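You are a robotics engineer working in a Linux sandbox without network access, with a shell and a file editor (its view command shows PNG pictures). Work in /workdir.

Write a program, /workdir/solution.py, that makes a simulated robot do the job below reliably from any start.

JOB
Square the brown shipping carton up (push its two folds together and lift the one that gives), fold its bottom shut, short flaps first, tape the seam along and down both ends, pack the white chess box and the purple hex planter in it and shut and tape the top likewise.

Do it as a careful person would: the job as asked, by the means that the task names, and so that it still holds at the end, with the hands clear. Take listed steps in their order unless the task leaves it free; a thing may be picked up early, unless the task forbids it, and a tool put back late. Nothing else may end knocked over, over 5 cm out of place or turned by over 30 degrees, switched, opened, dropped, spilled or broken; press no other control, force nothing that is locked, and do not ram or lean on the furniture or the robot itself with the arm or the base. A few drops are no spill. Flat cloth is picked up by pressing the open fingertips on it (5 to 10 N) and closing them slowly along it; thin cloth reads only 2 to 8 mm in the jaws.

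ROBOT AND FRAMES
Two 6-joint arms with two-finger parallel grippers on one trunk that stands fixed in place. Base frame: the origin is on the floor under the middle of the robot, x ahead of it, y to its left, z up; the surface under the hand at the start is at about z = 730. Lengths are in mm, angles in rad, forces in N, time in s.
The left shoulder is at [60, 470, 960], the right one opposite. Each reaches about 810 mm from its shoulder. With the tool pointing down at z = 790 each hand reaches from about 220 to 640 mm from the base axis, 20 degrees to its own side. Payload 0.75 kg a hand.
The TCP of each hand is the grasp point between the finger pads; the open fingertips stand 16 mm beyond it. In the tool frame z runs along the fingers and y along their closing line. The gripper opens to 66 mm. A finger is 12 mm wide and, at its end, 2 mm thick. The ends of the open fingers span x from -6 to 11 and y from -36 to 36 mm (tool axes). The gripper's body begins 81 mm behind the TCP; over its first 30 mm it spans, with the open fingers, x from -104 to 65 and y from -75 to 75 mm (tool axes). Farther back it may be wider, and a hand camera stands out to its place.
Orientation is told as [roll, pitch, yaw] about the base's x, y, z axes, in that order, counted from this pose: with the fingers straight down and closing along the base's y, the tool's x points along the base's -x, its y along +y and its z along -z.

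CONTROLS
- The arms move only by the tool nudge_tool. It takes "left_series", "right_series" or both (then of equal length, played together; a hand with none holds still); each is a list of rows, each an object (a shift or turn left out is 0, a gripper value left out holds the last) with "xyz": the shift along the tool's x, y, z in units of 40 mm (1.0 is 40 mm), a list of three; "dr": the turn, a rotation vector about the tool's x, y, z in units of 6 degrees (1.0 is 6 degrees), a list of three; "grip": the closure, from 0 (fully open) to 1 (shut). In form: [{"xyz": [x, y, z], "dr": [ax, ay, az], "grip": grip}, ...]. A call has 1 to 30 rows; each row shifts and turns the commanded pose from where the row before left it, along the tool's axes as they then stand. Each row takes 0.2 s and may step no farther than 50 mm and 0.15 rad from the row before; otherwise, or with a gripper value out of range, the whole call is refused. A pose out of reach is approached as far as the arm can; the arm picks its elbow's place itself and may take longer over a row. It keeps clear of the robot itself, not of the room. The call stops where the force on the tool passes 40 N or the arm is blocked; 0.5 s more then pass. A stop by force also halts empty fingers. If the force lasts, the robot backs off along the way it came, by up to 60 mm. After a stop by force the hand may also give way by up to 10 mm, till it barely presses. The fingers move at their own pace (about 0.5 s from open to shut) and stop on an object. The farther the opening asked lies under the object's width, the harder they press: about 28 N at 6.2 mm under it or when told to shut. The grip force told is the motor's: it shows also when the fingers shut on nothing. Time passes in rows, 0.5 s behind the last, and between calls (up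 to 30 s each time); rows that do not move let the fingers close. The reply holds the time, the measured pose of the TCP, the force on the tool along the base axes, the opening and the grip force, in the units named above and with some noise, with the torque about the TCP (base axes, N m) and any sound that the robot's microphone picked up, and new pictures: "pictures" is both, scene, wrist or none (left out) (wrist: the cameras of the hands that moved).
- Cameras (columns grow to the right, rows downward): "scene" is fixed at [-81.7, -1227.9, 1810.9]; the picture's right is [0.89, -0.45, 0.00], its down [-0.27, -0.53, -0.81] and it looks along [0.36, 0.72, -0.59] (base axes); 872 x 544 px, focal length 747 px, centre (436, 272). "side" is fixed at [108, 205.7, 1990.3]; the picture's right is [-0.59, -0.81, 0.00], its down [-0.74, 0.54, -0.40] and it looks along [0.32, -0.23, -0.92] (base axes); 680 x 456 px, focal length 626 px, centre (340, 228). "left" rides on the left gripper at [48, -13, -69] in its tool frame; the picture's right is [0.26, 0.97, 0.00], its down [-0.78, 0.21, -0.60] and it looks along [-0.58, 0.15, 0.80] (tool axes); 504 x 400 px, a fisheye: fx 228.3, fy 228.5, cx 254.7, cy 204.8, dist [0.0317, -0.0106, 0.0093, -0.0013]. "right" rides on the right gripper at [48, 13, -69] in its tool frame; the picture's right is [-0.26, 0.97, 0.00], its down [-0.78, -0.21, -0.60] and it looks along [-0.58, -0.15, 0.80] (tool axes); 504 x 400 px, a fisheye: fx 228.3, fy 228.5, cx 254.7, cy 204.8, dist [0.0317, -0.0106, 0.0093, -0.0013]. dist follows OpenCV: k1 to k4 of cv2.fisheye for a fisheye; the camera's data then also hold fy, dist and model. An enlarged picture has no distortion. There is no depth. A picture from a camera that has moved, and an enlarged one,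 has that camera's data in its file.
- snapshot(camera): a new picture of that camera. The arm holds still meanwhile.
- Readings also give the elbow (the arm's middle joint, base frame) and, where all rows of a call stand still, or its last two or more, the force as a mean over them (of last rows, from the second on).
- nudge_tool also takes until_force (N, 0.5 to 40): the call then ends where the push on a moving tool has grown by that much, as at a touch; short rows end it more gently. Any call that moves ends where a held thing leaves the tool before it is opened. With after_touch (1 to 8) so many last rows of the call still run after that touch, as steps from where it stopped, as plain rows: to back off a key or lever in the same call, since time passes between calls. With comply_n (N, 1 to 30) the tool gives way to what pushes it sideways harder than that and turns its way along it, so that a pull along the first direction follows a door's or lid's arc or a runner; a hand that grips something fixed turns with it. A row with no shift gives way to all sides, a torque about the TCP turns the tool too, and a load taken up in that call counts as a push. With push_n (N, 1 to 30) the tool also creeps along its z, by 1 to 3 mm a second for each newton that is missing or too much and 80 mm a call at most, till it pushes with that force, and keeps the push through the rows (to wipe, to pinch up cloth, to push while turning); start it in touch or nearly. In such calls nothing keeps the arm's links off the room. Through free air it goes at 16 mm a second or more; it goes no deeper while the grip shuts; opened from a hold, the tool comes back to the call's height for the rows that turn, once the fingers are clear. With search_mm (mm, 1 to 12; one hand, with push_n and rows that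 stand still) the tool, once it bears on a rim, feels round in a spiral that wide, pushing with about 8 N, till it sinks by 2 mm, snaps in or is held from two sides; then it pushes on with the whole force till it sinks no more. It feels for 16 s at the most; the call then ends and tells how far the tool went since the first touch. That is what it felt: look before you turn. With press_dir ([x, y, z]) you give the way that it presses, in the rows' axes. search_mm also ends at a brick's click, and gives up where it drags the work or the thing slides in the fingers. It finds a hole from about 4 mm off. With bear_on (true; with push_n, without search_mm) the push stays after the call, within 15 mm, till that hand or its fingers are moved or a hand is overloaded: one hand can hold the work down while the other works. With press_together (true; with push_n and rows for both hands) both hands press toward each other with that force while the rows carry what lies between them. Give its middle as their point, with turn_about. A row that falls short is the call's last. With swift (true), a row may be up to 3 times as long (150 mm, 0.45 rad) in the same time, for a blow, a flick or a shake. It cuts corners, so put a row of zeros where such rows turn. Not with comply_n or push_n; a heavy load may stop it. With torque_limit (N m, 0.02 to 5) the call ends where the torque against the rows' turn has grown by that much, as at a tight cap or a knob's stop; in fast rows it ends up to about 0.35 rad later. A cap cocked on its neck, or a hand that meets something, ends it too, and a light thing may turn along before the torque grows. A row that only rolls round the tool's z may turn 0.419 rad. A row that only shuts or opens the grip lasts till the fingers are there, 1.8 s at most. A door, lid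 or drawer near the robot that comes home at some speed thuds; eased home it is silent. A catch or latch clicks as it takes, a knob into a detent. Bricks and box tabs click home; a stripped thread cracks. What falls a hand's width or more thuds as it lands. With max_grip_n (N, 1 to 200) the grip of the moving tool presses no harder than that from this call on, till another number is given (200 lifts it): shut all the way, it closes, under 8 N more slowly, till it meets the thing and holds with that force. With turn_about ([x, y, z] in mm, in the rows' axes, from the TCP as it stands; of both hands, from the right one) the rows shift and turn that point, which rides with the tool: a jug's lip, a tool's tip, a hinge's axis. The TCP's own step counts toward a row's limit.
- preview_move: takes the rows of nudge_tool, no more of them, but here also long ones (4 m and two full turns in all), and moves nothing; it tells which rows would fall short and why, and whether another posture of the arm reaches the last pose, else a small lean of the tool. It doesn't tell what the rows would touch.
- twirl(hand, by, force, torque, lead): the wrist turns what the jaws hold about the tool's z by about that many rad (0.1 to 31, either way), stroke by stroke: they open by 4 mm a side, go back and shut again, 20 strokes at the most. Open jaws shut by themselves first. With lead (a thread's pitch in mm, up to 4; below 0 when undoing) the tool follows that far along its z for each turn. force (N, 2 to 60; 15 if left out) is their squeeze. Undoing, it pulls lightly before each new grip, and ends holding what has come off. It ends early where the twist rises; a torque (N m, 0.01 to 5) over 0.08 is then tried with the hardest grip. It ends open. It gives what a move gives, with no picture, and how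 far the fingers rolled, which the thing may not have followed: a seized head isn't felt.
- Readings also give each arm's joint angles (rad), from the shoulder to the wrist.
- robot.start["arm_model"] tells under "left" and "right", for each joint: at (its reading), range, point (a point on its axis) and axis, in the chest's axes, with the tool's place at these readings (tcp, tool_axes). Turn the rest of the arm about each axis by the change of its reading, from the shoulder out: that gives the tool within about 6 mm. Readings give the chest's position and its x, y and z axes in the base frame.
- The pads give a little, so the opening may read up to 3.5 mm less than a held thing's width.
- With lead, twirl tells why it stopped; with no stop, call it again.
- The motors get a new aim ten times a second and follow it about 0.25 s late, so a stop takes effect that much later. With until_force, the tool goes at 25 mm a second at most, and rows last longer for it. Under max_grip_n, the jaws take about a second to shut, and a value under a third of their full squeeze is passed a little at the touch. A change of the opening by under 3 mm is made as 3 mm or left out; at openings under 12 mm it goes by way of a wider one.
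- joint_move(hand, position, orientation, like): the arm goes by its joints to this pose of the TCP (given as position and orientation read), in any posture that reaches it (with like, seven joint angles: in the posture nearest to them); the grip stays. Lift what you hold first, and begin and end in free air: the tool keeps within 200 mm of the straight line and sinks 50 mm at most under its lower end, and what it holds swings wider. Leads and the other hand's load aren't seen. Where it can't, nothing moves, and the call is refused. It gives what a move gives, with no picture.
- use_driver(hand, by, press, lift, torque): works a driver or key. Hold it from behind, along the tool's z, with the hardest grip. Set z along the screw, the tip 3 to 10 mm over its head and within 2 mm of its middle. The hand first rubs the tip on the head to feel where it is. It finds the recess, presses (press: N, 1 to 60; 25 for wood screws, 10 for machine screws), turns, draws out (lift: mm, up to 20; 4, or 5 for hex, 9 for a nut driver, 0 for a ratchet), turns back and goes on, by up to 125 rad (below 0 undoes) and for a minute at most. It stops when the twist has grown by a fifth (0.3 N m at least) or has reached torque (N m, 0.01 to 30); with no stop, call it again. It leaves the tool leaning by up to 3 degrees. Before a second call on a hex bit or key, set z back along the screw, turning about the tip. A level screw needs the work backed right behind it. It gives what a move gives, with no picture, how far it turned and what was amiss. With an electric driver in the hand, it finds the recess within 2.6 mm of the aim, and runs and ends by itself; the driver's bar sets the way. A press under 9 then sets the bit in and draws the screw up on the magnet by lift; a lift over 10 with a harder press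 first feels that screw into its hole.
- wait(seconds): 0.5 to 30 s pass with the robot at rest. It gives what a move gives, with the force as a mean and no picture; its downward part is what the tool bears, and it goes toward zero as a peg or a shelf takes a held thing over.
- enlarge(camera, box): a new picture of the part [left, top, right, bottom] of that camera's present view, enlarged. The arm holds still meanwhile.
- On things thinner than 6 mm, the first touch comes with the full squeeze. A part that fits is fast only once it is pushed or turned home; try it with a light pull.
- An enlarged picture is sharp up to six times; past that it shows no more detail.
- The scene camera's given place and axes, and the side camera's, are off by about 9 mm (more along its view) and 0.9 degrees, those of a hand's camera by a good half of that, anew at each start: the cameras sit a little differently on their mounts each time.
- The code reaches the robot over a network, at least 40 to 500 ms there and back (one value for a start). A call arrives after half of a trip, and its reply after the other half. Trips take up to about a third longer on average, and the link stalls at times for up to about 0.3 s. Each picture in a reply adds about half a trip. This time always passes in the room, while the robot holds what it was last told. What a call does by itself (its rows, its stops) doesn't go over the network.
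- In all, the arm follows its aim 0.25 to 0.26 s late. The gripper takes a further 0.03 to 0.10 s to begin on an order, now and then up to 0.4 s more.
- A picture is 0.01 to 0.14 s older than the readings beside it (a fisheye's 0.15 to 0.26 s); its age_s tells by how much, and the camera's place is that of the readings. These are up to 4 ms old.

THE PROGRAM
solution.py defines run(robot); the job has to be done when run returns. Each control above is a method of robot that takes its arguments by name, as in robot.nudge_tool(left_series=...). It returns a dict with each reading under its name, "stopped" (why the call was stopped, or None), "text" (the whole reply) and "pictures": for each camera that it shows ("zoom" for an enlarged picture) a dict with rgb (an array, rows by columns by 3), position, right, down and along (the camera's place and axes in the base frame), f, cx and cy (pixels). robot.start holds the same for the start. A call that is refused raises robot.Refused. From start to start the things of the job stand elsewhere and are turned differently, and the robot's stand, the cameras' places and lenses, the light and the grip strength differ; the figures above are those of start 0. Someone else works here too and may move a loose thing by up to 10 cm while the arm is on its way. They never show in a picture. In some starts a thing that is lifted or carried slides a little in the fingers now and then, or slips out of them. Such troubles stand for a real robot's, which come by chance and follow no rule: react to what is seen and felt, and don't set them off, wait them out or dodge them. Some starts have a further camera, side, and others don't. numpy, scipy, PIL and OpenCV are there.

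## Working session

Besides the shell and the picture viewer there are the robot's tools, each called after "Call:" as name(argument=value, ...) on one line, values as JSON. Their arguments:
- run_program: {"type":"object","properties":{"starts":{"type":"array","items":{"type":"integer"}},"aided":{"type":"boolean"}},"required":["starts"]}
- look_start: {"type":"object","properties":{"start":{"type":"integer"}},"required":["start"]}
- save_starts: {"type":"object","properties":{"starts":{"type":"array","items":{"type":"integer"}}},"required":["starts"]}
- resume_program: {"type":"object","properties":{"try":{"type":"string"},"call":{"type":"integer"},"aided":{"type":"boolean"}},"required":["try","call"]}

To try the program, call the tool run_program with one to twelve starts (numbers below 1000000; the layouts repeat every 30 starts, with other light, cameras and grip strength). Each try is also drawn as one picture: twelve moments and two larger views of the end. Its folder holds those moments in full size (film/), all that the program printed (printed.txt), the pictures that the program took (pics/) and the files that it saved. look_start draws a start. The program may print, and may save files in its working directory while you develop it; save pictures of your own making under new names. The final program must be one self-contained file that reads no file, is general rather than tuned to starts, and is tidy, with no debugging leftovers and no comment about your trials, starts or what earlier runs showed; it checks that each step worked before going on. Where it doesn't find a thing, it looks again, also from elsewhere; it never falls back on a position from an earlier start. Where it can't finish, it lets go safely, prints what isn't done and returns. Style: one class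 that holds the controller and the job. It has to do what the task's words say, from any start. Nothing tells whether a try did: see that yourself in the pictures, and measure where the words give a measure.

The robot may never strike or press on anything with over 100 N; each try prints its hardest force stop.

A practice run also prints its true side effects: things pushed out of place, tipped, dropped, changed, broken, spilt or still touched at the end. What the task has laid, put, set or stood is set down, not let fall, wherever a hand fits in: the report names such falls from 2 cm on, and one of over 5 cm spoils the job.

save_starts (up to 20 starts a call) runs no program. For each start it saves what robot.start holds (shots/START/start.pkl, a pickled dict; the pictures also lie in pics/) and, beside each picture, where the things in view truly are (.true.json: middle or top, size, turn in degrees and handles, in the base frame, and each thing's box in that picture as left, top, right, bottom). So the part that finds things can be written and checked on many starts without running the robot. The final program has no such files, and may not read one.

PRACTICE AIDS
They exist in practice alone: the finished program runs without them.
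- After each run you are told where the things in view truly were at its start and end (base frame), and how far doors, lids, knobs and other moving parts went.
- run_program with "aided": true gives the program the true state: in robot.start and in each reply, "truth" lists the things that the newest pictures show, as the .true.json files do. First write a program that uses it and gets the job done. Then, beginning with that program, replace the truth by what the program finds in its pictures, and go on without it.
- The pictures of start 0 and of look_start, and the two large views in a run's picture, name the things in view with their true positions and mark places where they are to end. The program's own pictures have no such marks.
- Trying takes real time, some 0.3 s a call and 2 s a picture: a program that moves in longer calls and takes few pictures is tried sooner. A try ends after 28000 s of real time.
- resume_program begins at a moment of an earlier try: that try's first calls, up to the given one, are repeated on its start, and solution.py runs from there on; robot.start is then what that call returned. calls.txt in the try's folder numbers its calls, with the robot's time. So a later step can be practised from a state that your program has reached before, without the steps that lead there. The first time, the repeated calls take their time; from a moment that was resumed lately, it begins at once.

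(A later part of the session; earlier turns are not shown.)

```bash
cd /workdir && cat src/50_flat.py src/60_flaps.py
```

```text
    # ------------------------------------------------------------------ from flat to standing

    FLAT_PLACE, FLAT_HEADING = vec(412, -165, 0), -90.0

    def see_flat(self):
        views = []
        for side in (vec(-0.2, -0.3, 1), vec(-0.5, 0.2, 1), vec(0.2, -0.6, 1)):
            views.append(self.peek("right", self.carton.p, side, 320))
            found = self.fit_carton(views, self.carton)
            for place in self.spot("carton", views)[:int(found.share < 0.8)]:
                place[2] -= 180 * round((place[2] - heading(self.carton.R[:, 0])) / 180)
                found = self.fit_carton(views, self.flat(*place))
            if found.share > 0.8 and found.count > 50:
                return self.note_carton(found.carton)
        raise Unfinished("the flat carton isn't to be seen")

    def pressing(self, hand, points):
        """The poses in which shut fingers, leaning no more than they must, pass through these points."""
        out = unit((np.mean(points, 0) - self.SHOULDER[hand]) * LEVEL)
        frames = [(tilt, frame(out * sin(tilt) - Z * cos(tilt), np.cross(Z, out))) for tilt in (12, 20, 28, 36, 44)]
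        return self.choose(hand, [(tilt, [self.at_tip(p, R, 1) for p in points]) for tilt, R in frames])

    def slide_flat(self, spots, to, by):
        """Presses on the flat at spots (by hand, from its middle), and so moves it and turns it."""
        middle = self.carton.p * LEVEL + Z * (TABLE + 12)
        ways = {h: self.pressing(h, [middle + (to - middle) * LEVEL * share + turn(Z, by * share) @ spot
                                     for share in np.linspace(0, 1, 5)]) for h, spot in spots.items()}
        for h, (first, *_) in ways.items():
            self.travel(h, first._replace(p=first.p + Z * 35))
        if self.move(**{h: w[0]._replace(push=-Z * 9) for h, w in ways.items()}, step=12):
            self.move(**{h: [way._replace(push=-Z * 9) for way in w] for h, w in ways.items()}, step=16)
        self.move(**{h: [self.shifted(h, Z * z) for z in (0, 2, 5, 10, 45)] for h in ways})
        self.note_carton(self.flat(*to[:2], heading(self.carton.R[:, 0]) + by))

    def arrange_flat(self):
        """Lays the flat between the hands, its bottom flaps toward the robot."""
        for _ in range(14):
            by, off = wrap(self.FLAT_HEADING - heading(self.carton.R[:, 0])), (self.carton.p - self.FLAT_PLACE) * LEVEL
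            if abs(by) < 5 and abs(off[0]) < 15 and abs(off[1]) < 30:
                return
            if abs(by) < 5 or norm(off - Y * 40) > 70:
                self.slide_flat({"right": np.zeros(3)}, self.FLAT_PLACE + Y * 40 * (abs(by) >= 5), 0)
            else:
                stroke = by / np.ceil(abs(by) / 55)
                line = toward(90 - stroke / 2)
                self.slide_flat({"left": line * 100, "right": line * -80}, self.FLAT_PLACE + Y * 40 * (stroke != by), stroke)
                self.travel("left", Way(vec(400, 150, 920), DOWN))
            self.see_flat()
        raise Unfinished("the flat carton can't be laid straight")

    def see_carton(self, hand, sides, distance=300, angles=(), **freedom):
        """Looks at the carton from these sides, and from more till the pictures agree with one shape and place."""
        views = [self.peek(hand, self.carton.p + Z * 30, side, distance) for side in sides]
        guesses = [self.carton._replace(angle=angle) for angle in angles or [self.carton.angle]]
        best = self.fit_carton(views, guesses[0], **freedom, reaches=(36, 24, 16, 10, 6, 4, 3))
        for side in (Z, turn(Z, 60) @ sides[0], turn(Z, -60) @ sides[0], None):
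            if best.share > 0.7:
                self.note_carton(best.carton)
                return views
            if side is not None:
                views.append(self.peek(hand, self.carton.p, side, distance + 60))
                points = self.grid(self.carton.p[2] - TABLE)
                card = self.likeness(views, points, self.MARKS["carton"][0]) > 0
                card &= np.linalg.norm(points - self.carton.p, axis=-1) < 300
                middle = points[card].mean(0) if card.any() else self.carton.p
                best = max((self.fit_carton(views, guess, **freedom, reaches=(40, 32, 24, 16, 10, 6))
                            for guess in [best.carton, *guesses, *(guess._replace(p=middle) for guess in guesses)]),
                           key=lambda found: found.share)
                best = self.fit_carton(views, best.carton, **freedom)
        raise Unfinished("the carton isn't as expected")

    def bar_left_fold(self):
        """Plants the left fingertips on the table beside the left fold."""
        u = self.carton.R[:, 0]
        fold = (self.carton.p - u * (self.LENGTH + self.WIDTH * cos(self.carton.angle)) / 2) * LEVEL + Z * TABLE
        above, near, planted = self.choose("left", [
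            (0, [self.at_tip(fold - u * gap + Z * z, frame(u * sin(40) - Z * cos(40), side * u), 1)
                 for gap, z in ((30, 35), (10, 9), (10, 1))]) for side in (1, -1)])
        self.travel("left", above)
        self.move(left=near, step=12)
        self.move(left=planted._replace(push=-Z * 7), step=4)

    def fork(self, crease, angle, tilt, push, out=0, up=0, inner=False):
        """The open right hand with a fingertip at the right fold, when the walls stand at an angle."""
        u = self.carton.R[:, 0]
        R = turn(u, min(tilt - 4, 0) * -1.2) @ frame(-u * sin(tilt) - Z * cos(tilt), -u)
        fold = crease + (u * cos(angle) + Z * sin(angle)) * self.WIDTH
        return Way(fold + u * out + Z * up - R @ vec(2.5, 33 if inner else -33, 16), R, 0, push)

    # For each try at opening the flat: how high above the table the right finger meets the fold, and its push.
    OPENINGS = ((8.5, 8), (7.3, 9), (9.6, 9), (8.5, 11), (6.3, 10), (10.6, 10), (7.5, 12), (9.5, 12))

    def lift_right_fold(self):
        """Pushes the two folds together and lifts the right one till the walls part; gives the crease below it."""
        u, start, planted = self.carton.R[:, 0], self.carton.angle, self.goal["left"]
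        up, lifted = -4 if start < 10 else -8, np.clip(start + 15, 32, 87)

        def crease():
            middle = self.carton.p * LEVEL + Z * (TABLE + self.PLY)
            return middle + u * ((self.tip("left") - middle) @ u + self.LENGTH + 3)

        def edge():
            p, R = self.pose("right")
            return p + R @ vec(2.5, -33, 16)

        def bracing(force):
            return planted._replace(push=planted.push + u * force * 0.6)

        self.travel("right", self.fork(crease(), start, 22, None, 32, 30))
        for height, force in self.OPENINGS if start < 10 else ((None, 2),):
            for _ in range(3):
                self.move(left=planted, right=self.fork(crease(), start, 22, None, 28, up), step=10)
                self.settle("right", 0.8)
                self.move(left=[planted, bracing(force)], step=6,
                          right=[self.fork(crease(), start, 22, push, out, up) for push, out in ((None, 4), (-u * force, -6))])
                miss = edge()[2] - TABLE - height if height else 0
                self.probe(f"pushed {up:.1f} z{edge()[2]-TABLE:.1f}")
                if abs(miss) < 1.2:
                    break
                up = np.clip(up - 0.7 * miss, -8, 2)
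            before = norm(edge() - self.tip("left"))
            self.move(right=[self.fork(crease(), start + (lifted - start) * share, 22, -u * force * (1 - share ** 2 / 2), 0, up)
                             for share in (0.25, 0.5, 0.75, 1)], left=bracing(force / 2), step=5)
            shortened = before - norm(edge() - self.tip("left"))
            self.probe(f"lifted {shortened:.1f}")
            if start >= 10 or 6 < shortened < 22:
                self.move(left=planted)
                return crease(), lifted
            if shortened < 14:
                self.move(right=[self.fork(crease(), angle, 22, None, out) for angle, out in ((16, 7), (4, 4), (3, 28))], step=12)
            else:
                self.move(right=self.fork(crease(), start, 22, None, 28, 30))
        raise Unfinished("the flat carton doesn't open")

    def overfold(self, crease, start):
        """Leads the right fold round till the walls stand square, and presses them on to their stop to set the creases."""
        u = self.carton.R[:, 0]
        self.move(right=[self.fork(crease, angle, min(22, 43 - angle * 0.35), -u * 1.5, 0, -4)
                         for angle in np.linspace(start, 89, 6)[1:]], step=8)
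        self.move(right=self.fork(crease, 89, 6, -Z * 13, -65, self.PLY, inner=True), step=4)
        self.probe("pressed")
        self.move(left=[self.shifted("left", by) for by in (Z * 12, Z * 50 - u * 60, Z * 130 - u * 170)], step=25)
        self.probe("left off")
        self.move(right=[self.fork(crease, angle, tilt, -Z * press, -65, self.PLY, inner=True) for angle, tilt, press in (
            (98, 4, 12), (107, 2, 10), (116, -4, 8), (125, -9, 6), (135, -9, 6), (135, -9, 9))], step=10)
        self.probe("over")
        self.call("wait", seconds=4)
        self.move(right=[self.fork(crease, angle, -9, None, -65, self.PLY + up, inner=True)
                         for angle, up in ((134, 0), (122, 2), (110, 6), (100, 14), (95, 50))], step=12)
        self.probe("released")
        self.note_carton(self.rested(self.carton._replace(p=crease - u * self.LENGTH / 2, angle=86.0)))

    def square(self):
        for _ in range(6):
            self.bar_left_fold()
            astray = self.tip("left")[1] - self.FLAT_PLACE[1] - 190
            if astray > 45:
                self.move(left=[self.shifted("left", Z * 8), self.shifted("left", Z * 8 - Y * astray),
                                self.shifted("left", Z * 130)], step=15)
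                self.note_carton(self.carton._replace(p=self.carton.p - Y * (astray - 10)))
            else:
                self.overfold(*self.lift_right_fold())
            self.see_carton("right", [vec(-1, -0.2, 0.8), vec(-0.2, -0.6, 1)], angles=(self.carton.angle, 60, 30), angle=15)
            if self.carton.angle > 85:
                return
        raise Unfinished("the carton doesn't stay square")

    WORK_PLACE, WORK_HEADING = vec(350, -125, 0), -42.0

    def stand_up(self):
        """Pinches the upper wall through the near opening, and stands the tube on its far flaps."""
        tube = self.carton
        u, v, _ = tube.R.T
        edge = self.hinges(tube)[3][0] - v * 120.5

        def hook(inward, height, tilt):
            along, up = v * cos(tilt) - Z * sin(tilt), v * sin(tilt) + Z * cos(tilt)
            return Way(edge + v * inward + Z * height - along * 16 + up * 33, frame(along, -up), 0)

        def raised(share, height):
            M = turn(Z, wrap(self.WORK_HEADING - heading(u)) * max(0, 2 * share - 1)) @ turn(-u, 90 * min(1, 2 * share))
            return self.rested(tube._replace(p=tube.p + (self.WORK_PLACE - tube.p) * share, R=M @ tube.R), height)

        grip = Way((edge + v * 72 - tube.p) @ tube.R, tube.R.T @ frame(v, -Z))
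        self.travel("right", hook(-20, 60, 46))
        self.move(right=hook(-20, -22, 40), step=20)
        self.settle("right")
        self.move(right=[hook(10, -25, 34), hook(45, -26, 24), hook(80, -25, 14)], step=15)
        self.grip("right", 1)
        self.probe("pinched")
        self.move(right=[self.holding(raised(share, 26), grip) for share in np.linspace(0.1, 1, 19)], step=25)
        self.probe("raised")
        self.move(right=self.holding(raised(1, -1), grip), step=8)
        self.grip("right", 0.6)
        self.move(right=self.shifted("right", Z * 120))
        self.note_carton(raised(1, 0))
        self.see_standing()

    # ------------------------------------------------------------------ the flaps

    def upper_end(self):
        return int(self.carton.R[2, 1] > 0)

    def rim(self):
        """The middle of the standing carton's rim, and the ways along its seam (to the left) and across it."""
        along = self.carton.R[:, 0] * np.sign(self.carton.R[:, 0] @ toward(125))
        return self.carton.p + Z * 50.5, along, np.cross(along, Z)

    def folded(self, walls, angle):
        """The carton with the upper flaps on these walls at an angle."""
        flaps = self.carton.flaps.copy()
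        flaps[self.upper_end(), walls] = angle
        return self.carton._replace(flaps=flaps)

    def see_standing(self, hand="right", walls=()):
        """Updates the standing carton's place and squareness, and measures how far the flaps on these walls are folded."""
        near = unit((self.SHOULDER[hand] - self.carton.p) * LEVEL)
        views = self.see_carton(hand, [Z + 0.7 * turn(Z, bearing) @ near for bearing in (-40, 50)], 290, angle=2)
        for wall in walls:
            guesses = [self.folded(wall, angle) for angle in (5, 25, 45, 65, 88)]
            doubt = 0.01 + 8 * (guesses[0].flaps != guesses[1].flaps)
            found = [self.fit_carton(views, guess, flaps=doubt, reaches=(10, 6, 4, 3)) for guess in guesses]
            log("   flap", wall, [(round(f.carton.flaps[self.upper_end(), wall]), int(f.score)) for f in found])
            self.note_carton(max(found, key=lambda found: found.score).carton)
        return self.carton.flaps[self.upper_end()]

    def fold(self, wall, path):
        """Runs a finger's back over a flap's edge and follows it inward.

        The path gives that finger's tip: how far inward of and above the crease, its tilt, the grip's closure,
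        and the force with which it presses down so that the carton doesn't slide.
        """
        middle, out, _, half = self.hinges(self.carton)[wall]
        crease = middle + Z * half - out * self.PLY / 2

        def way(inward, height, tilt, grip, press, side, skew):
            ahead = turn(Z, skew) @ out
            along, across = ahead * sin(tilt) - Z * cos(tilt), -ahead * cos(tilt) - Z * sin(tilt)
            return self.at_tip(crease - out * inward + Z * height - across * 33 * (1 - grip), frame(along, side * across),
                               grip, -Z * press)

        lean = self.FLAP * sin(min(self.carton.flaps[self.upper_end(), wall], 70))
        path = list(dropwhile(lambda step: step[0] < lean - 46, path))
        path.insert(0, (path[0][0] - 3, path[0][1] + 9, path[0][2], 0, 0))
        skews = (0,) if wall < 2 else range(-45, 46, 15)
        ways = self.choose("right", [(abs(skew) / 3, [way(*step, side, skew) for step in path])
                                     for side in (1, -1) for skew in skews])
        self.travel("right", ways[0]._replace(p=ways[0].p + Z * 25))
        self.move(right=ways[0], step=15)
        self.settle("right")
        self.move(right=ways[1:], step=10)
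        self.probe(f"folded {wall}")

    def fold_short_flap(self, wall):
        """Folds a short flap in and pinches it against its wall, so that it springs back no farther than level."""
        self.fold(wall, [(-39, 60, 45, 0, 9), (-28, 55, 45, 0, 8), (-8, 47, 45, 0, 4),
                         (16, 38, 45, 0, 3), (36, 22, 38, 0, 2), (45, 5, 22, 0, 2), (40, -10, 8, 0, 2), (32, -22, 0, 0, 2),
                         (20, -22, 0, 0.45, 0), (8, -22, 0, 0.75, 0), (5, -22, 0, 1, 0)])
        self.grip("right", 0.5)
        self.move(right=self.shifted("right", Z * 125))
        self.note_carton(self.folded(wall, 88))

    def fold_long_flap(self, wall):
        self.fold(wall, [(-39, 60, 46, 0, 15), (-28, 55, 46, 0, 14), (-8, 47, 46, 0, 8),
                         (14, 38, 45, 0, 6), (30, 24, 35, 0, 6), (43, 11, 25, 0, 6), (48, 2, 18, 0, 7)])
        inward = -self.hinges(self.carton)[wall][1]
        self.move(right=[self.shifted("right", by) for by in (Z * 28 - inward * 4, Z * 75 - inward * 18)], step=20)
        self.note_carton(self.folded(wall, 43))

    def fold_flaps(self):
        """Folds the short flaps level, then the long ones as far as they stay."""
        _, along, across = self.rim()
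        outward = [hinge[1] for hinge in self.hinges(self.carton)]
        order = sorted((0, 1), key=lambda wall: -outward[wall] @ along) + sorted((2, 3), key=lambda wall: outward[wall] @ across)
        for wall in order:
            fold, enough = (self.fold_short_flap, 72) if wall < 2 else (self.fold_long_flap, 34)
            for _ in range(5):
                if self.carton.flaps[self.upper_end(), wall] > enough:
                    break
                self.place_carton(3)
                fold(wall)
                self.see_standing("right", [wall])
            else:
                raise Unfinished("a flap doesn't stay folded")
```

```bash
cd /workdir && cat src/80_flip.py src/85_pack.py src/90_job.py src/99_tail.py; echo ------; cat dev/hook.py tests/all.py tools/build tools/sum; echo -----; cat /tmp/r2.py /tmp/reach.py; cat dev/vis.py; nproc
```

```text
    # ------------------------------------------------------------------ turning the carton over

    PACK_PLACE = vec(380, 0, 0)
    DIAGONAL = np.degrees(np.arctan2(WIDTH + 2 * PLY, LENGTH + 2 * PLY))

    def clasp(self, middle, azimuth, roll, force=0, back=0, tilt=23):
        """The open hands astride two opposite corners, rolled about the level diagonal between these (90 to -90)."""
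        up = -np.cross(toward(azimuth), Z) * cos(roll) + Z * sin(roll)
        reach = np.hypot(self.LENGTH, self.WIDTH) / 2 + 5.5 - 33 * sin(2 * self.DIAGONAL) + back
        tilt, ways = tilt * sin(roll), {}
        for hand, ahead in zip(HANDS, (-toward(azimuth), toward(azimuth))):
            across = np.cross(ahead, up)
            R = frame(ahead * cos(tilt) - up * sin(tilt), across)
            edge = vec(2.5 + 8.5 * np.clip(tilt / 9, -1, 1), 0, 16)
            ways[hand] = Way(middle - ahead * reach + across * 33 * cos(2 * self.DIAGONAL) - R @ edge, R, 0, ahead * force)
        return ways

    def move_both(self, poses, step):
        return self.move(**{hand: [pose[hand] for pose in poses] for hand in HANDS}, step=step)

    def flip(self, force=11):
        """Clasps the carton between both hands, lifts it, turns it bottom down and sets it down."""
        rim, along, _ = self.rim()
        middle, azimuth = rim - Z * 58, heading(along) - self.DIAGONAL
        for hand in HANDS:
            self.travel(hand, self.clasp(middle + Z * 25, azimuth, 90, back=70, tilt=28)[hand])
        self.move(**self.clasp(middle, azimuth, 90, back=14), step=20)
        for hand in HANDS:
            self.settle(hand)
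        self.probe("near")
        self.move(**self.clasp(middle, azimuth, 90), step=6)
        self.probe("touch")
        self.move(**self.clasp(middle, azimuth, 90, force), step=6)
        self.probe("squeezed")
        lifted, end = middle + Z * 25, self.PACK_PLACE + Z * (middle[2] + 25)
        self.move_both([self.clasp(lifted + (end - lifted) * share, azimuth + (90 - azimuth) * share, 90, force)
                        for share in np.linspace(0, 1, 5)], 15)
        self.probe("carried")
        for rolls in np.split(np.arange(82.5, -91, -7.5), 4):
            self.move_both([self.clasp(self.PACK_PLACE + Z * (TABLE + 25 + max(115 * sin(roll), -68 * sin(roll)) + 122 * cos(roll)),
                                       90, roll, force) for roll in rolls], 25)
            self.probe(f"rolled {rolls[-1]}")
        low = self.PACK_PLACE + Z * (TABLE + 70)
        self.move(**self.clasp(low - Z * 3, 90, -90, force), step=6)
        self.probe("down")
        self.move_both([self.clasp(low, 90, -90, back=back) for back in (0, 45)], 8)
        self.move(**self.clasp(low + Z * 60, 90, -90, back=90, tilt=30))
        self.probe("clear")
        M = turn(Y, 180) @ turn(Z, 90 - azimuth)
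        self.note_carton(self.rested(self.carton._replace(p=self.PACK_PLACE, R=M @ self.carton.R)))
        self.park("right")
        self.see_standing("left")

    # ------------------------------------------------------------------ packing

    def packing_grips(self, name):
        """Grips at a thing's top that leave room for the hand, which has to lean to get between the flaps."""
        yaws, offset, height, tilt = (((0, 180), -38, 43, 5) if name == "chess box" else (range(0, 360, 60), 4, 42, 22))
        return [Way(turn(Z, yaw) @ vec(offset, 0, height), turn(Z, yaw) @ turn(Y, tilt) @ turn(Z, 180) @ DOWN) for yaw in yaws]

    def far_side(self):
        """The way from the carton's middle to the long wall that lies away from the left arm."""
        across = self.rim()[2]
        return across * np.sign(across @ (self.carton.p - self.SHOULDER["left"]))

    def dip(self, from_wall, height, along=0):
        """The left hand's pose over the carton's floor, with its camera side low, this far from the far wall."""
        far = self.far_side()
        return Way(self.carton.p * LEVEL + far * (self.WIDTH / 2 - from_wall) + self.rim()[1] * along + Z * (TABLE + height),
                   frame(far * sin(22) - Z * cos(22), np.cross(Z, far)))

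    def see_packed(self, name, guess):
        """Notes where a thing lies in the carton; tells whether the pictures show it there."""
        views = []
        for side in (Z, Z + 0.25 * self.rim()[1], Z - 0.25 * self.rim()[1]):
            views.append(self.peek("left", self.carton.p, side, 230))
            self.note_carton(self.fit_carton(views, self.carton).carton)
            cameras = [self.camera(view.hand, view.q) for view in views]

            def stage(x):
                parts = [part._replace(tint=self.PALE) if part.tint is self.WHITE else part
                         for part in self.placed(name, guess.p + x[:3], turn(Z, x[3]) @ guess.R)]
                return [(camera, parts + hiding(self.things["carton"])) for camera in cameras]

            found = self.fit(views, stage, np.zeros(4), vec(10, 10, 3, 8), (16, 12, 8, 5, 3))
            log("packed", found.share, found.count, found.x)
            if found.share > 0.5 and found.count > 10:
                self.places[name] = Way(guess.p + found.x[:3], turn(Z, found.x[3]) @ guess.R)
                return True
        return False

    def pack(self, name, floor):
        """Sets a thing down in the middle of the carton, where the short flaps will pass it."""
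        self.find(name, "left")
        camera_side = heading(-self.far_side())
        grips = [(abs(wrap(heading(self.places[name].R @ grip.R[:, 0]) - camera_side)), grip) for grip in self.packing_grips(name)]
        grip, lifted = self.take(name, "left", grips, lambda place: [(0, [Way(place.p + Z * 50, place.R)])])
        self.move(left=lifted, step=15)
        self.item(name, "lifted")
        self.travel("left", self.dip(60, 275), 25)
        view = self.look("left")
        self.note_carton(self.fit_carton([view], self.carton).carton)
        seen = self.see_held(name, "left", view, grip, (4, 1.5, 3, 3, 8, 4))
        log("held", self.last.share, self.last.count, self.last.x)
        grip = seen or grip
        R = self.dip(0, 0).R @ grip.R.T
        corners = np.vstack([part.p + part.body.corners @ part.R.T for part in self.placed(name, -R @ grip.p, R)])
        reach, along = corners @ self.far_side(), -corners.mean(0) @ self.rim()[1]
        from_wall, height = max(reach.max() + 2, 38), max(floor - TABLE - corners[:, 2].min() - 1, 74)
        self.move(left=self.dip(from_wall + 6, 262, along), step=15)
        self.settle("left", 1.5)
        self.item(name, "above")
        self.move(left=[self.dip(from_wall + 6, 185, along), self.dip(from_wall, 148, along)], step=12)
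        self.settle("left", 1.5)
        self.item(name, "in")
        self.move(left=self.dip(from_wall, height + 12, along), step=10)
        self.settle("left", 2.5, Z[None])
        self.item(name, "low")
        self.move(left=self.dip(from_wall, height, along), step=4)
        self.item(name, "down")
        p, hand = self.pose("left")
        self.emptied("left")
        self.grip("left", 0)
        self.item(name, "open")
        self.move(left=self.shifted("left", Z * 130), step=20)
        guess = Way((p - hand @ grip.R.T @ grip.p) * LEVEL + Z * floor, turn(Z, heading(hand @ grip.R[0])))
        self.item(name, "left")
        if not self.see_packed(name, guess):
            raise Unfinished(f"the {name} isn't where it was put")

    def pack_things(self):
        """Lays the chess box across the carton's floor and stands the planter on it."""
        for name, floor in (("chess box", TABLE + 4), ("planter", TABLE + 42)):
            for _ in range(4):
                with suppress(Slipped):
                    self.pack(name, floor)
                    break
            else:
                raise Unfinished(f"the {name} keeps slipping")
            self.mark(name)
        self.park("left")
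        self.see_standing()

    def place_carton(self, slack=1):
        """Drags the carton by an upright flap to where the gun reaches all of its seam."""
        for _ in range(6):
            by, off = wrap(self.WORK_HEADING - heading(self.carton.R[:, 0]), 180), (self.WORK_PLACE - self.carton.p) * LEVEL
            upright = [hinge for hinge, angle in zip(self.hinges(self.carton), self.carton.flaps[self.upper_end()]) if angle < 12]
            if not upright or abs(by) < 4 * slack and norm(off) < 14 * slack:
                return
            plans, slack = [], 1
            for (middle, out, length, half), side, tilt, turned in product(
                    upright, (1, -1), (-15, 0, 15), {by, wrap(by + 180) if abs(by) > 60 else by}):
                spot, R = middle + Z * (half + 24) - self.carton.p, turn(out, tilt) @ frame(-Z, side * out)
                drag = [Way(self.carton.p + off * share + turn(Z, turned * share) @ spot + Z * 3, turn(Z, turned * share) @ R)
                        for share in np.linspace(0, 1, 7)]
                plans.append((abs(tilt) + abs(turned) / 10 - length / 5,
                              [Way(drag[0].p + Z * 90, R, 0.3), Way(drag[0].p - Z * 3, R), *drag]))
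            above, pinch, *drag = self.choose("right", plans)
            self.travel("right", above)
            self.settle("right")
            self.move(right=pinch, step=15)
            self.grip("right", 1)
            self.probe("pinched")
            self.move(right=drag, step=10)
            self.probe("dragged")
            self.move(right=self.shifted("right", -Z * 3))
            self.grip("right", 0.3)
            self.move(right=self.shifted("right", Z * 90))
            self.note_carton(self.carton._replace(p=self.carton.p + off, R=drag[-1].R @ pinch.R.T @ self.carton.R))
            self.see_standing()
        raise Unfinished("the carton can't be brought to its place")

    # ------------------------------------------------------------------ the job

    def lay_out(self):
        self.clear_table()
        self.travel("left", Way(vec(400, 150, 920), DOWN))
        self.see_flat()
        self.arrange_flat()

    def withdraw(self):
        """Sets down what the hands still hold, and takes them away from the work."""
        for hand in ("right", "left"):
            with suppress(Unfinished, Slipped, self.robot.Refused):
                name = self.carried[hand]
                if name:
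                    place = self.gun_home if name == "tape gun" else self.places[name]
                    way = self.holding(place, self.grasps[name])
                    self.travel(hand, Way(way.p + Z * 110, way.R), 25)
                    self.move(**{hand: way}, step=8)
                self.let_go(hand)
            with suppress(Unfinished, Slipped, self.robot.Refused):
                self.park(hand)

    def run(self):
        steps = (("finding the things", self.take_stock), ("laying the flat out", self.lay_out),
                 ("squaring the carton", self.square), ("standing it up", self.stand_up),
                 ("shutting and taping its bottom", self.seal), ("turning it over", self.flip),
                 ("packing it", self.pack_things), ("turning it to the gun", self.place_carton),
                 ("shutting and taping its top", self.seal))
        for index, (name, step) in enumerate(steps):
            if index < self.first: continue
            try:
                step()
            except (Unfinished, Slipped, self.robot.Refused) as trouble:
                log(traceback.format_exc()[-500:], getattr(self, "lastfit", ""))
                print(f"Not done: {', '.join(name for name, _ in steps[index:])} ({trouble}).")
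                return self.withdraw()
            self.mark(f"step{index}")
        for hand in HANDS:
            self.park(hand)
        print("The carton is packed, shut and taped.")

def run(robot):
    CartonPacker(robot).run()
------

# ---- development only
import sys, os, json, pickle, time, copy, glob, traceback
sys.path.insert(0,'/workdir/dev')
import lib as L
from lib import I, log, A
np.set_printoptions(precision=2, suppress=True, linewidth=200)
def pack(o):
    if isinstance(o,tuple) and hasattr(o,'_fields'): return ('#'+type(o).__name__,[pack(x) for x in o])
    if isinstance(o,dict): return {k:pack(v) for k,v in o.items()}
    if isinstance(o,list): return [pack(x) for x in o]
    return copy.deepcopy(o)
def unpack(o):
    if isinstance(o,tuple) and len(o)==2 and isinstance(o[0],str) and o[0][0]=='#': return globals()[o[0][1:]](*map(unpack,o[1]))
    if isinstance(o,dict): return {k:unpack(v) for k,v in o.items()}
    if isinstance(o,list): return [unpack(x) for x in o]
    return o
class Dev(CartonPacker):
    SKIP=('last','robot','reading','truth','fresh','n','states','t0','tag')
    def __init__(s,robot):
        s.truth={}; s.fresh={}; s.n=0; s.states=[]; s.t0=time.time(); s.absorb(robot.start); s.tag=''
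        CartonPacker.__init__(s,robot)
    def restore(s,run,tag=None):
        M=[m for f in glob.glob(f'/workdir/runs/{run}*/marks.pkl') for m in pickle.load(open(f,'rb')) if tag in (None,m[0])]
        t,clock,q,d=min(M,key=lambda m:abs(m[1]-s.reading['clock'])+20*norm(m[2]-np.r_[s.angles('left'),s.angles('right')]))
        s.__dict__.update(unpack(d)); log('restored',t,round(clock-s.reading['clock'],1))
    def mark(s,tag):
        s.states.append((tag,s.reading['clock'],np.r_[s.angles('left'),s.angles('right')],pack({k:v for k,v in s.__dict__.items() if k not in s.SKIP})))
        pickle.dump(s.states,open('marks.pkl','wb')); log(f"[{s.n} t={s.reading['clock']:.1f}] ==== {tag} (real {time.time()-s.t0:.0f})")
    def absorb(s,r):
        if r.get('truth'):
            s.fresh={L.short(t['name']):t for t in r['truth']}; s.truth.update(s.fresh)
    def call(s,name,**k):
        s.n+=1; r=CartonPacker.call(s,name,**k); s.absorb(r)
        for l in r.get('text','').split('\n'):
            if (l.startswith('heard') and 'rip' not in l) or 'out of reach' in l or 'fell short' in l: log('   ',l[:150],f"t={s.reading['clock']:.1f}")
        if r.get('stopped'): log(f"    STOP t={s.reading['clock']:.1f}",r['stopped'][:110])
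        if r.get('pictures'):
            with open('shots.txt','a') as f: print(json.dumps({'n':s.n,'clock':s.reading['clock'],'cams':list(r['pictures']),'pose':{h:[s.reading[h+k] for k in ('_position','_orientation','_width')] for h in HANDS},'q':{h:s.angles(h) for h in HANDS},'errors':s.errors,'truth':r.get('truth')},default=lambda a:np.asarray(a).tolist()),file=f)
        return r
    def box(s): return L.true_box(s.fresh)[:4]
    def theta(s): return L.true_box(s.fresh)[4]
    folds=L.Ctl.angles
    def st(s,tag='',hands=HANDS):
        out=f"[{s.n} t={s.reading['clock']:.1f}] {tag}"
        for h in hands: out+=f" |{h[0]} p{I(s.pose(h)[0])} lag{I(s.lag(h))} w{s.width(h):.0f}"
        log(out)
    def bs(s,tag,hands=HANDS):
        c,u,v,w=s.box(); s.st(f"{tag} {s.folds()} c{I(c)} u{I(u*100)} v{I(v*100)}",hands)
    FULL={'chess box':'white chess box','planter':'purple hex planter','tape gun':'blue tape gun'}
    off=np.zeros(3); first=0
    def locate(s,name,views,near=None):
        ok=CartonPacker.locate(s,name,views,near); t=s.truth.get(s.FULL[name]); out=f'  locate {name[:5]} {ok}'
        if ok and t:
            P=s.places[name]; p=vec(t['centre'])+(turn(Z,t['yaw'])@vec(35.5,8.5,0) if name=='tape gun' else 0)
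            out+=f" at{I(P.p[:2])} err{I((P.p-p-s.off)[:2])} {wrap(heading(P.R[:,0])-t['yaw']+30*(name=='planter'),60 if name=='planter' else 180):.0f}"
        log(out); return ok
    def fit_carton(s,views,guess,*a,**k):
        f=CartonPacker.fit_carton(s,views,guess,*a,**k); K=f.carton; out=f"  carton {f.share:.2f}/{f.count} at{I(K.p)} az{heading(K.R[:,0]):.0f} w{K.angle:.0f} {I(K.flaps[0])}{I(K.flaps[1])}"
        if s.fresh:
            p,u,v,w=s.box(); out+=f" err{I(K.p-p-s.off)} {wrap(heading(K.R[:,0])-heading(u)):.1f} true {s.folds()}"+(f" tilt{np.degrees(np.arccos(np.abs(vec(u[2],v[2],w[2])).max())):.0f}" if np.abs(vec(u[2],v[2],w[2])).max()<.999 else '')
        s.fits=getattr(s,'fits',0)+1; s.lastfit=out; return f
    def note_carton(s,K):
        CartonPacker.note_carton(s,K)
        if getattr(s,'fits',0): log(s.lastfit+(f' ({s.fits} fits)' if s.fits>1 else '')); s.fits=0
    def probe(s,tag,hand='right'):
        s.call('snapshot',camera='scene'); s.bs(tag)
    def take_stock(s):
        CartonPacker.take_stock(s); s.off=(s.carton.p-L.true_box(s.truth)[0])*LEVEL; log('offset',s.off)
START=int(__import__('re').findall(r'start(\d+)',os.getcwd()+' start0')[0])
def run(robot):
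    s=Dev(robot)
    try: test(s)
    except Exception: log(''.join(l for l in traceback.format_exc().splitlines(1) if '~~' not in l and '^^' not in l)[-330:],getattr(s,'lastfit',''))
    log(f"[{s.n} t={s.reading['clock']:.1f}] end (real {time.time()-s.t0:.0f})")
from scipy.optimize import least_squares
def gun_true(s):
    g=s.truth['blue tape gun']; G0=s.pose('right')[1]@s.gun.R.T; d=A(g['handles'][0])-A(g['centre'])
    def f(w):
        G=spin(w)@G0
        return np.r_[G@A(-93.3,-18.4,0)-d,(np.degrees(np.arccos(G[2,2]))-g['tilt'])*1.5,w*3]
    G=spin(least_squares(f,np.zeros(3)).x)@G0
    return A(g['centre'])+s.off+G@(A(35.5,8.5,-29)+s.ROLLER),G
def roller(s,tag=''):
    r,G=gun_true(s); p,u,v,w=L.true_box(s.truth)[:4]; _,e,n=s.rim(); e=unit(u*LEVEL)*np.sign(u@e); n=np.cross(e,Z); F=np.array([e,n,Z]); top=p+s.off+Z*54.3
    rips=s.rips()
    log(f"{tag} rol{I(F@(r-top))} err{I(F@(s.tip('right')-r))} lag{I(F@s.lag('right'))} tr{I(F@s.trim['right'])}{' F%.1f'%(e@s.felt('right')) if abs(e@(r-top))>112 else ''} g{np.degrees(np.arctan2(-G[:,0]@e,-G[2,0])):.0f} ax{G[2,2]*57:.0f} c{I(F[:2]@(top-s.rim()[0]))} {s.folds()[4:].split(' T')[0] if s.upper_end()==0 else s.folds()[s.folds().find('T'):]} t{np.degrees(np.arcsin(s.gun.R[0,2])):.0f} R{rips}{'' if 'blue tape gun' in s.fresh else '?'}")
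Dev.roller=roller
def see_gun(s,free=True):
    CartonPacker.see_gun(s,free); f=s.last
    if not free and f.share>.55: return f
    r,G=gun_true(s); e=np.degrees(twist((s.pose('right')[1]@s.gun.R.T).T@G))
    log(f"  gun {f.share:.2f}/{f.count} p{I(s.gun.p)} tilt{np.degrees(np.arcsin(s.gun.R[0,2])):.0f} err{I((s.tip('right')-r)@G)} rot{I(e)} lag{I(s.lag('right'))}"); return f
Dev.see_gun=see_gun

def give(s,h='right'): return (1000*(s.joints(h,*s.aim[h])-s.angles(h)-s.sag(h,s.true_angles(h)))).round(0)
def zoom(s,cam,p,size):
    P=s.call('snapshot',camera=cam)['pictures'][cam]; d=np.array([P[k] for k in ('right','down','along')])@(vec(p)-P['position']); u=vec(P['cx'],P['cy'])+P['f']*d[:2]/d[2]; r=P['f']*size/d[2]
    s.call('enlarge',camera=cam,box=[int(a) for a in (u[0]-r,u[1]-r*.75,u[0]+r,u[1]+r*.75)])
Dev.zoom=zoom

def item(s,name,tag=''):
    s.call('snapshot',camera='scene'); t=s.truth[s.FULL[name]]; p,u,v,w=L.true_box(s.truth)[:4]; _,e,n=s.rim(); e=unit(u*LEVEL)*np.sign(u@e); n=np.cross(e,Z); F=np.array([e,n,Z]); o=p*LEVEL+Z*730
    log(f"[{s.n} t={s.reading['clock']:.1f}] {tag} {name[:5]}{I(F@(A(t['centre'])-o))} yaw{wrap(t['yaw']-heading(e),180):.0f} tilt{t.get('tilt',0):.0f}{'' if s.FULL[name] in s.fresh else '?'} tcp{I(F@(s.pose('left')[0]-o-s.off))} lag{I(F@s.lag('left'))} w{s.width('left'):.0f} c{I(F[:2]@(p+s.off-s.carton.p))} {s.folds()}")
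Dev.item=item
def test(c):
    c.run()
#!/bin/bash
# build [test.py]: the final program, or with the development hook and a test
cd /workdir
if [ -n "$1" ]; then cat $(ls src/*.py | grep -v 99_) dev/hook.py "$1" > solution.py
else cat src/*.py | grep -vE '^\s*(self\.(probe|mark|roller|item)\(|log\(|self\.last = |if index < self\.first)' > solution.py; fi
python3 -c "import ast;ast.parse(open('solution.py').read())" && wc -l solution.py
#!/usr/bin/env python3
"""one compact paragraph per start of a run"""
import sys,glob,re,os
for d in sorted(glob.glob(f'/workdir/runs/{sys.argv[1]}_start*'),key=lambda d:int(d.split('start')[-1])):
    if len(sys.argv)>2 and d.split('start')[-1] not in sys.argv[2:]: continue
    out=[]; R=None
    L=open(d+'/log.txt').read().split('\n') if os.path.exists(d+'/log.txt') else []
    for i,l in enumerate(L):
        m=re.search(r' R(\d+)\??$',l)
        if m and not l.startswith('touch'): R=(R[0]+1,m[1]) if R else (1,m[1]); continue
        if R and (l.startswith('touch') or '====' in l or ' tape [' in l): out.append(f'R{R[1]}/{R[0]}'); R=None
        if m:=re.search(r'\[(\d+) t=(\d+).*==== (\w+)',l): out.append(f"<{m[3].replace('step','')}@{m[1]}>" if m[3].startswith('step') else f'{m[3][:2]}@{m[1]}')
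        elif m:=re.search(r'lifted (-?[\d.]+)',l): out.append('L'+m[1])
        elif m:=re.search(r'\] held .*?([BT]\[[^\]]*\]) (T\[[^\]]*\])',l): out.append('held'+(m[1] if not any('held' in o and 'B' in o for o in out) or '<5' not in ' '.join(out) else m[2]))
        elif m:=re.search(r'\] folded (\d)',l): out.append('f'+m[1])
        elif m:=re.search(r'STOP t=(\d+).*?\): (.{22})',l): out.append(f'STOP{m[1]}({m[2]})')
        elif 'STOP' in l or 'SLIP' in l or 'reach' in l or 'fell short' in l: out.append(l.strip()[:70])
        elif 'heard' in l and 'snap' not in l: out.append(l.strip()[7:50])
        elif 'snap' in l: out.append('snap')
        elif 'locate' in l and 'False' in l: out.append('no-'+l.split()[1])
        elif ' tape [' in l: out.append('tape%.1f'%min(map(float,re.findall(r'-?\d+\.?\d*',l))))
        elif re.search(r'Error|Refused',l): out.append('!!'+l[:140])
        elif m:=re.search(r't=(\d+).*\] end',l): out.append('end'+m[1])
    print(d.split('start')[-1]+':',' '.join(out))
    p=d+'/printed.txt'
    if os.path.exists(p): print('    ',open(p).read().strip()[-200:].replace('\n',' | '))
-----
exec(open('/tmp/reach.py').read().split("if __name__")[0])
def left():
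    middle,along,across=c.rim()
    a=max(c.margin('left',[c.at_tip(middle+along*50+Z*h,R) for h in (78,3)]) for R in (frame(-along*sin(37)-Z*cos(37),s*across) for s in (1,-1)) if R[2,0]<0)
    spot,ahead=middle+along*65+across*54,-.46*along-.89*across
    b=max(c.margin('left',[c.at_tip(spot+Z*h,frame(ahead*sin(58)-Z*cos(58),s*np.cross(Z,ahead))) for h in (60,0)]) for s in (1,-1))
    return min(a,b)
for az in (-37,-42,-47):
    print('az',az,' x=',*range(320,400,15))
    for y in range(-80,-185,-20):
        row=[]
        for x in range(320,400,15):
            m=[];l=[]
            for top in (0,1):
                setup(x,y,az,top,55); W=ways(); del W['ready']
                m.append(min((c.margin('right',w),k) for k,w in W.items())); l.append(left())
            m=min(m); row.append(f"{max(m[0],-.9):5.2f}{m[1][0]}/{max(min(l),-.9):5.2f}")
        print(y,'  '.join(row))
setup(373,-128,-39,0,54); _,along,across=c.rim()
for pitch,gap in ((-45,70),(-45,45),(-30,60),(-20,60)):
    r=c.station(-125,pitch,0,gap)
    print(pitch,gap,[[mar([Way(r.p+Z*10-across*k*lean,turn(along,lean)@r.R)]) for lean in (35,20,5)] for k in (3.4,5)])
exec(open('/workdir/dev/vis.py').read())
def setup(x,y,az,top,sw):
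    R=turn(Z,az)@turn(X,90 if top else -90)
    c.note_carton(Carton(vec(x,y,782 if top else 852),R,90.,np.zeros((2,4))))
    c.in_hand(Way(vec(-83,-27,28),turn(Y,-sw)@DOWN@turn(Z,180)))
def ways():
    W={}
    ready=c.station(-125,-45,0,70); _,along,across=c.rim()
    W['ready']=[Way(ready.p+Z*10-across*120,turn(along,35)@ready.R)]
    W['hov']=[c.station(-125,-45,0,60)]
    for k,(st,p,f) in zip('abc',c.STRETCHES): W[k]=[c.station(s,p,0,g) for s in st for g in (0,22)]
    W['end']=[c.station(s,p,0,g) for s,p,g in ((156,50,0),(156,24,0),(109,35,40),(100,25,70))]
    return W
def mar(ws):
    Q=[c.joints('right',w.p,w.R) for w in ws]
    if any(q is None for q in Q): return ' far '
    Q=vec(Q); m=np.r_[(Q-c.JOINT_LOW).min(0),(c.JOINT_HIGH-Q).min(0),Q[:,4].min()-.15,Q[:,2].min()-.4]
    return f"{m.min():.2f}{'abcdefABCDEFsr'[m.argmin()]}"
if __name__=='__main__':
  for top in (0,1):
    for x,y in ((350,-125),(365,-108),(335,-140),(370,-150)):
        print('top' if top else 'bottom',x,y)
        for sw in (24,32,40,47,54):
            setup(x,y,-42,top,sw); print('  ',sw,' '.join(f'{k}:{mar(w)}' for k,w in ways().items()))
exec(open('/workdir/dev/off.py').read())
import sys; sys.path.insert(0,'/workdir/dev')
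from data import load,sheet
import lib as L
np.set_printoptions(precision=2, suppress=True, linewidth=200)
def readcam(p): return vec(p['position']),Rotation.from_matrix(np.column_stack([p[k] for k in ('right','down','along')])).as_matrix()
def truecarton(t):
    p,u,v,w,th=L.true_box(t)
    return Carton(p,np.column_stack([u,v,w]),th,vec([[t.get(k+' '+e,{'now':0})['now'] for k in ('left','right','front','back')] for e in ('bottom','top')]))
def overlay(rgb,view,cam,parts,k=2,reach=3):
    im=cv2.resize(np.uint8(rgb),None,fx=k,fy=k,interpolation=cv2.INTER_CUBIC); r=c.match(view,cam,parts,reach)
    for p,o,t,i in zip(r.pixel,r.offset,r.trust,r.inner):
        col=((0,255,255) if i else (0,0,255)) if t>.2 and abs(o)<1.5 else ((255,255,0) if i else (255,0,0))
        cv2.circle(im,tuple(int(a) for a in ((p+.5)*k-.5)*8),10,col,-1,cv2.LINE_AA,3)
    return im
TRUTH=pickle.load(open('/workdir/dev/truths.pkl','rb'))
def views_of(run,errors=None):
    """developed views of a run (with .rgb, .truth, .pic, .n)"""
    out=[]
    for d in load(run):
        h=d['hand']; sh=d['shot']; q=vec(sh['q'][h]) if 'q' in sh else c.joints(h,*d['pose'])
        c.reading[h+'_joint angles']=np.insert(q,2,0); c.reading[h+'_width']=d['width']
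        if errors or 'errors' in sh: c.errors={k:vec(v) for k,v in (errors or sh['errors']).items()}
        v=c.develop(h,d['pic']); v.rgb=d['pic']['rgb']; v.truth=d['truth']; v.pic=d['pic']; v.n=d['n']; v.shot=sh; out.append(v)
    return out
2
```

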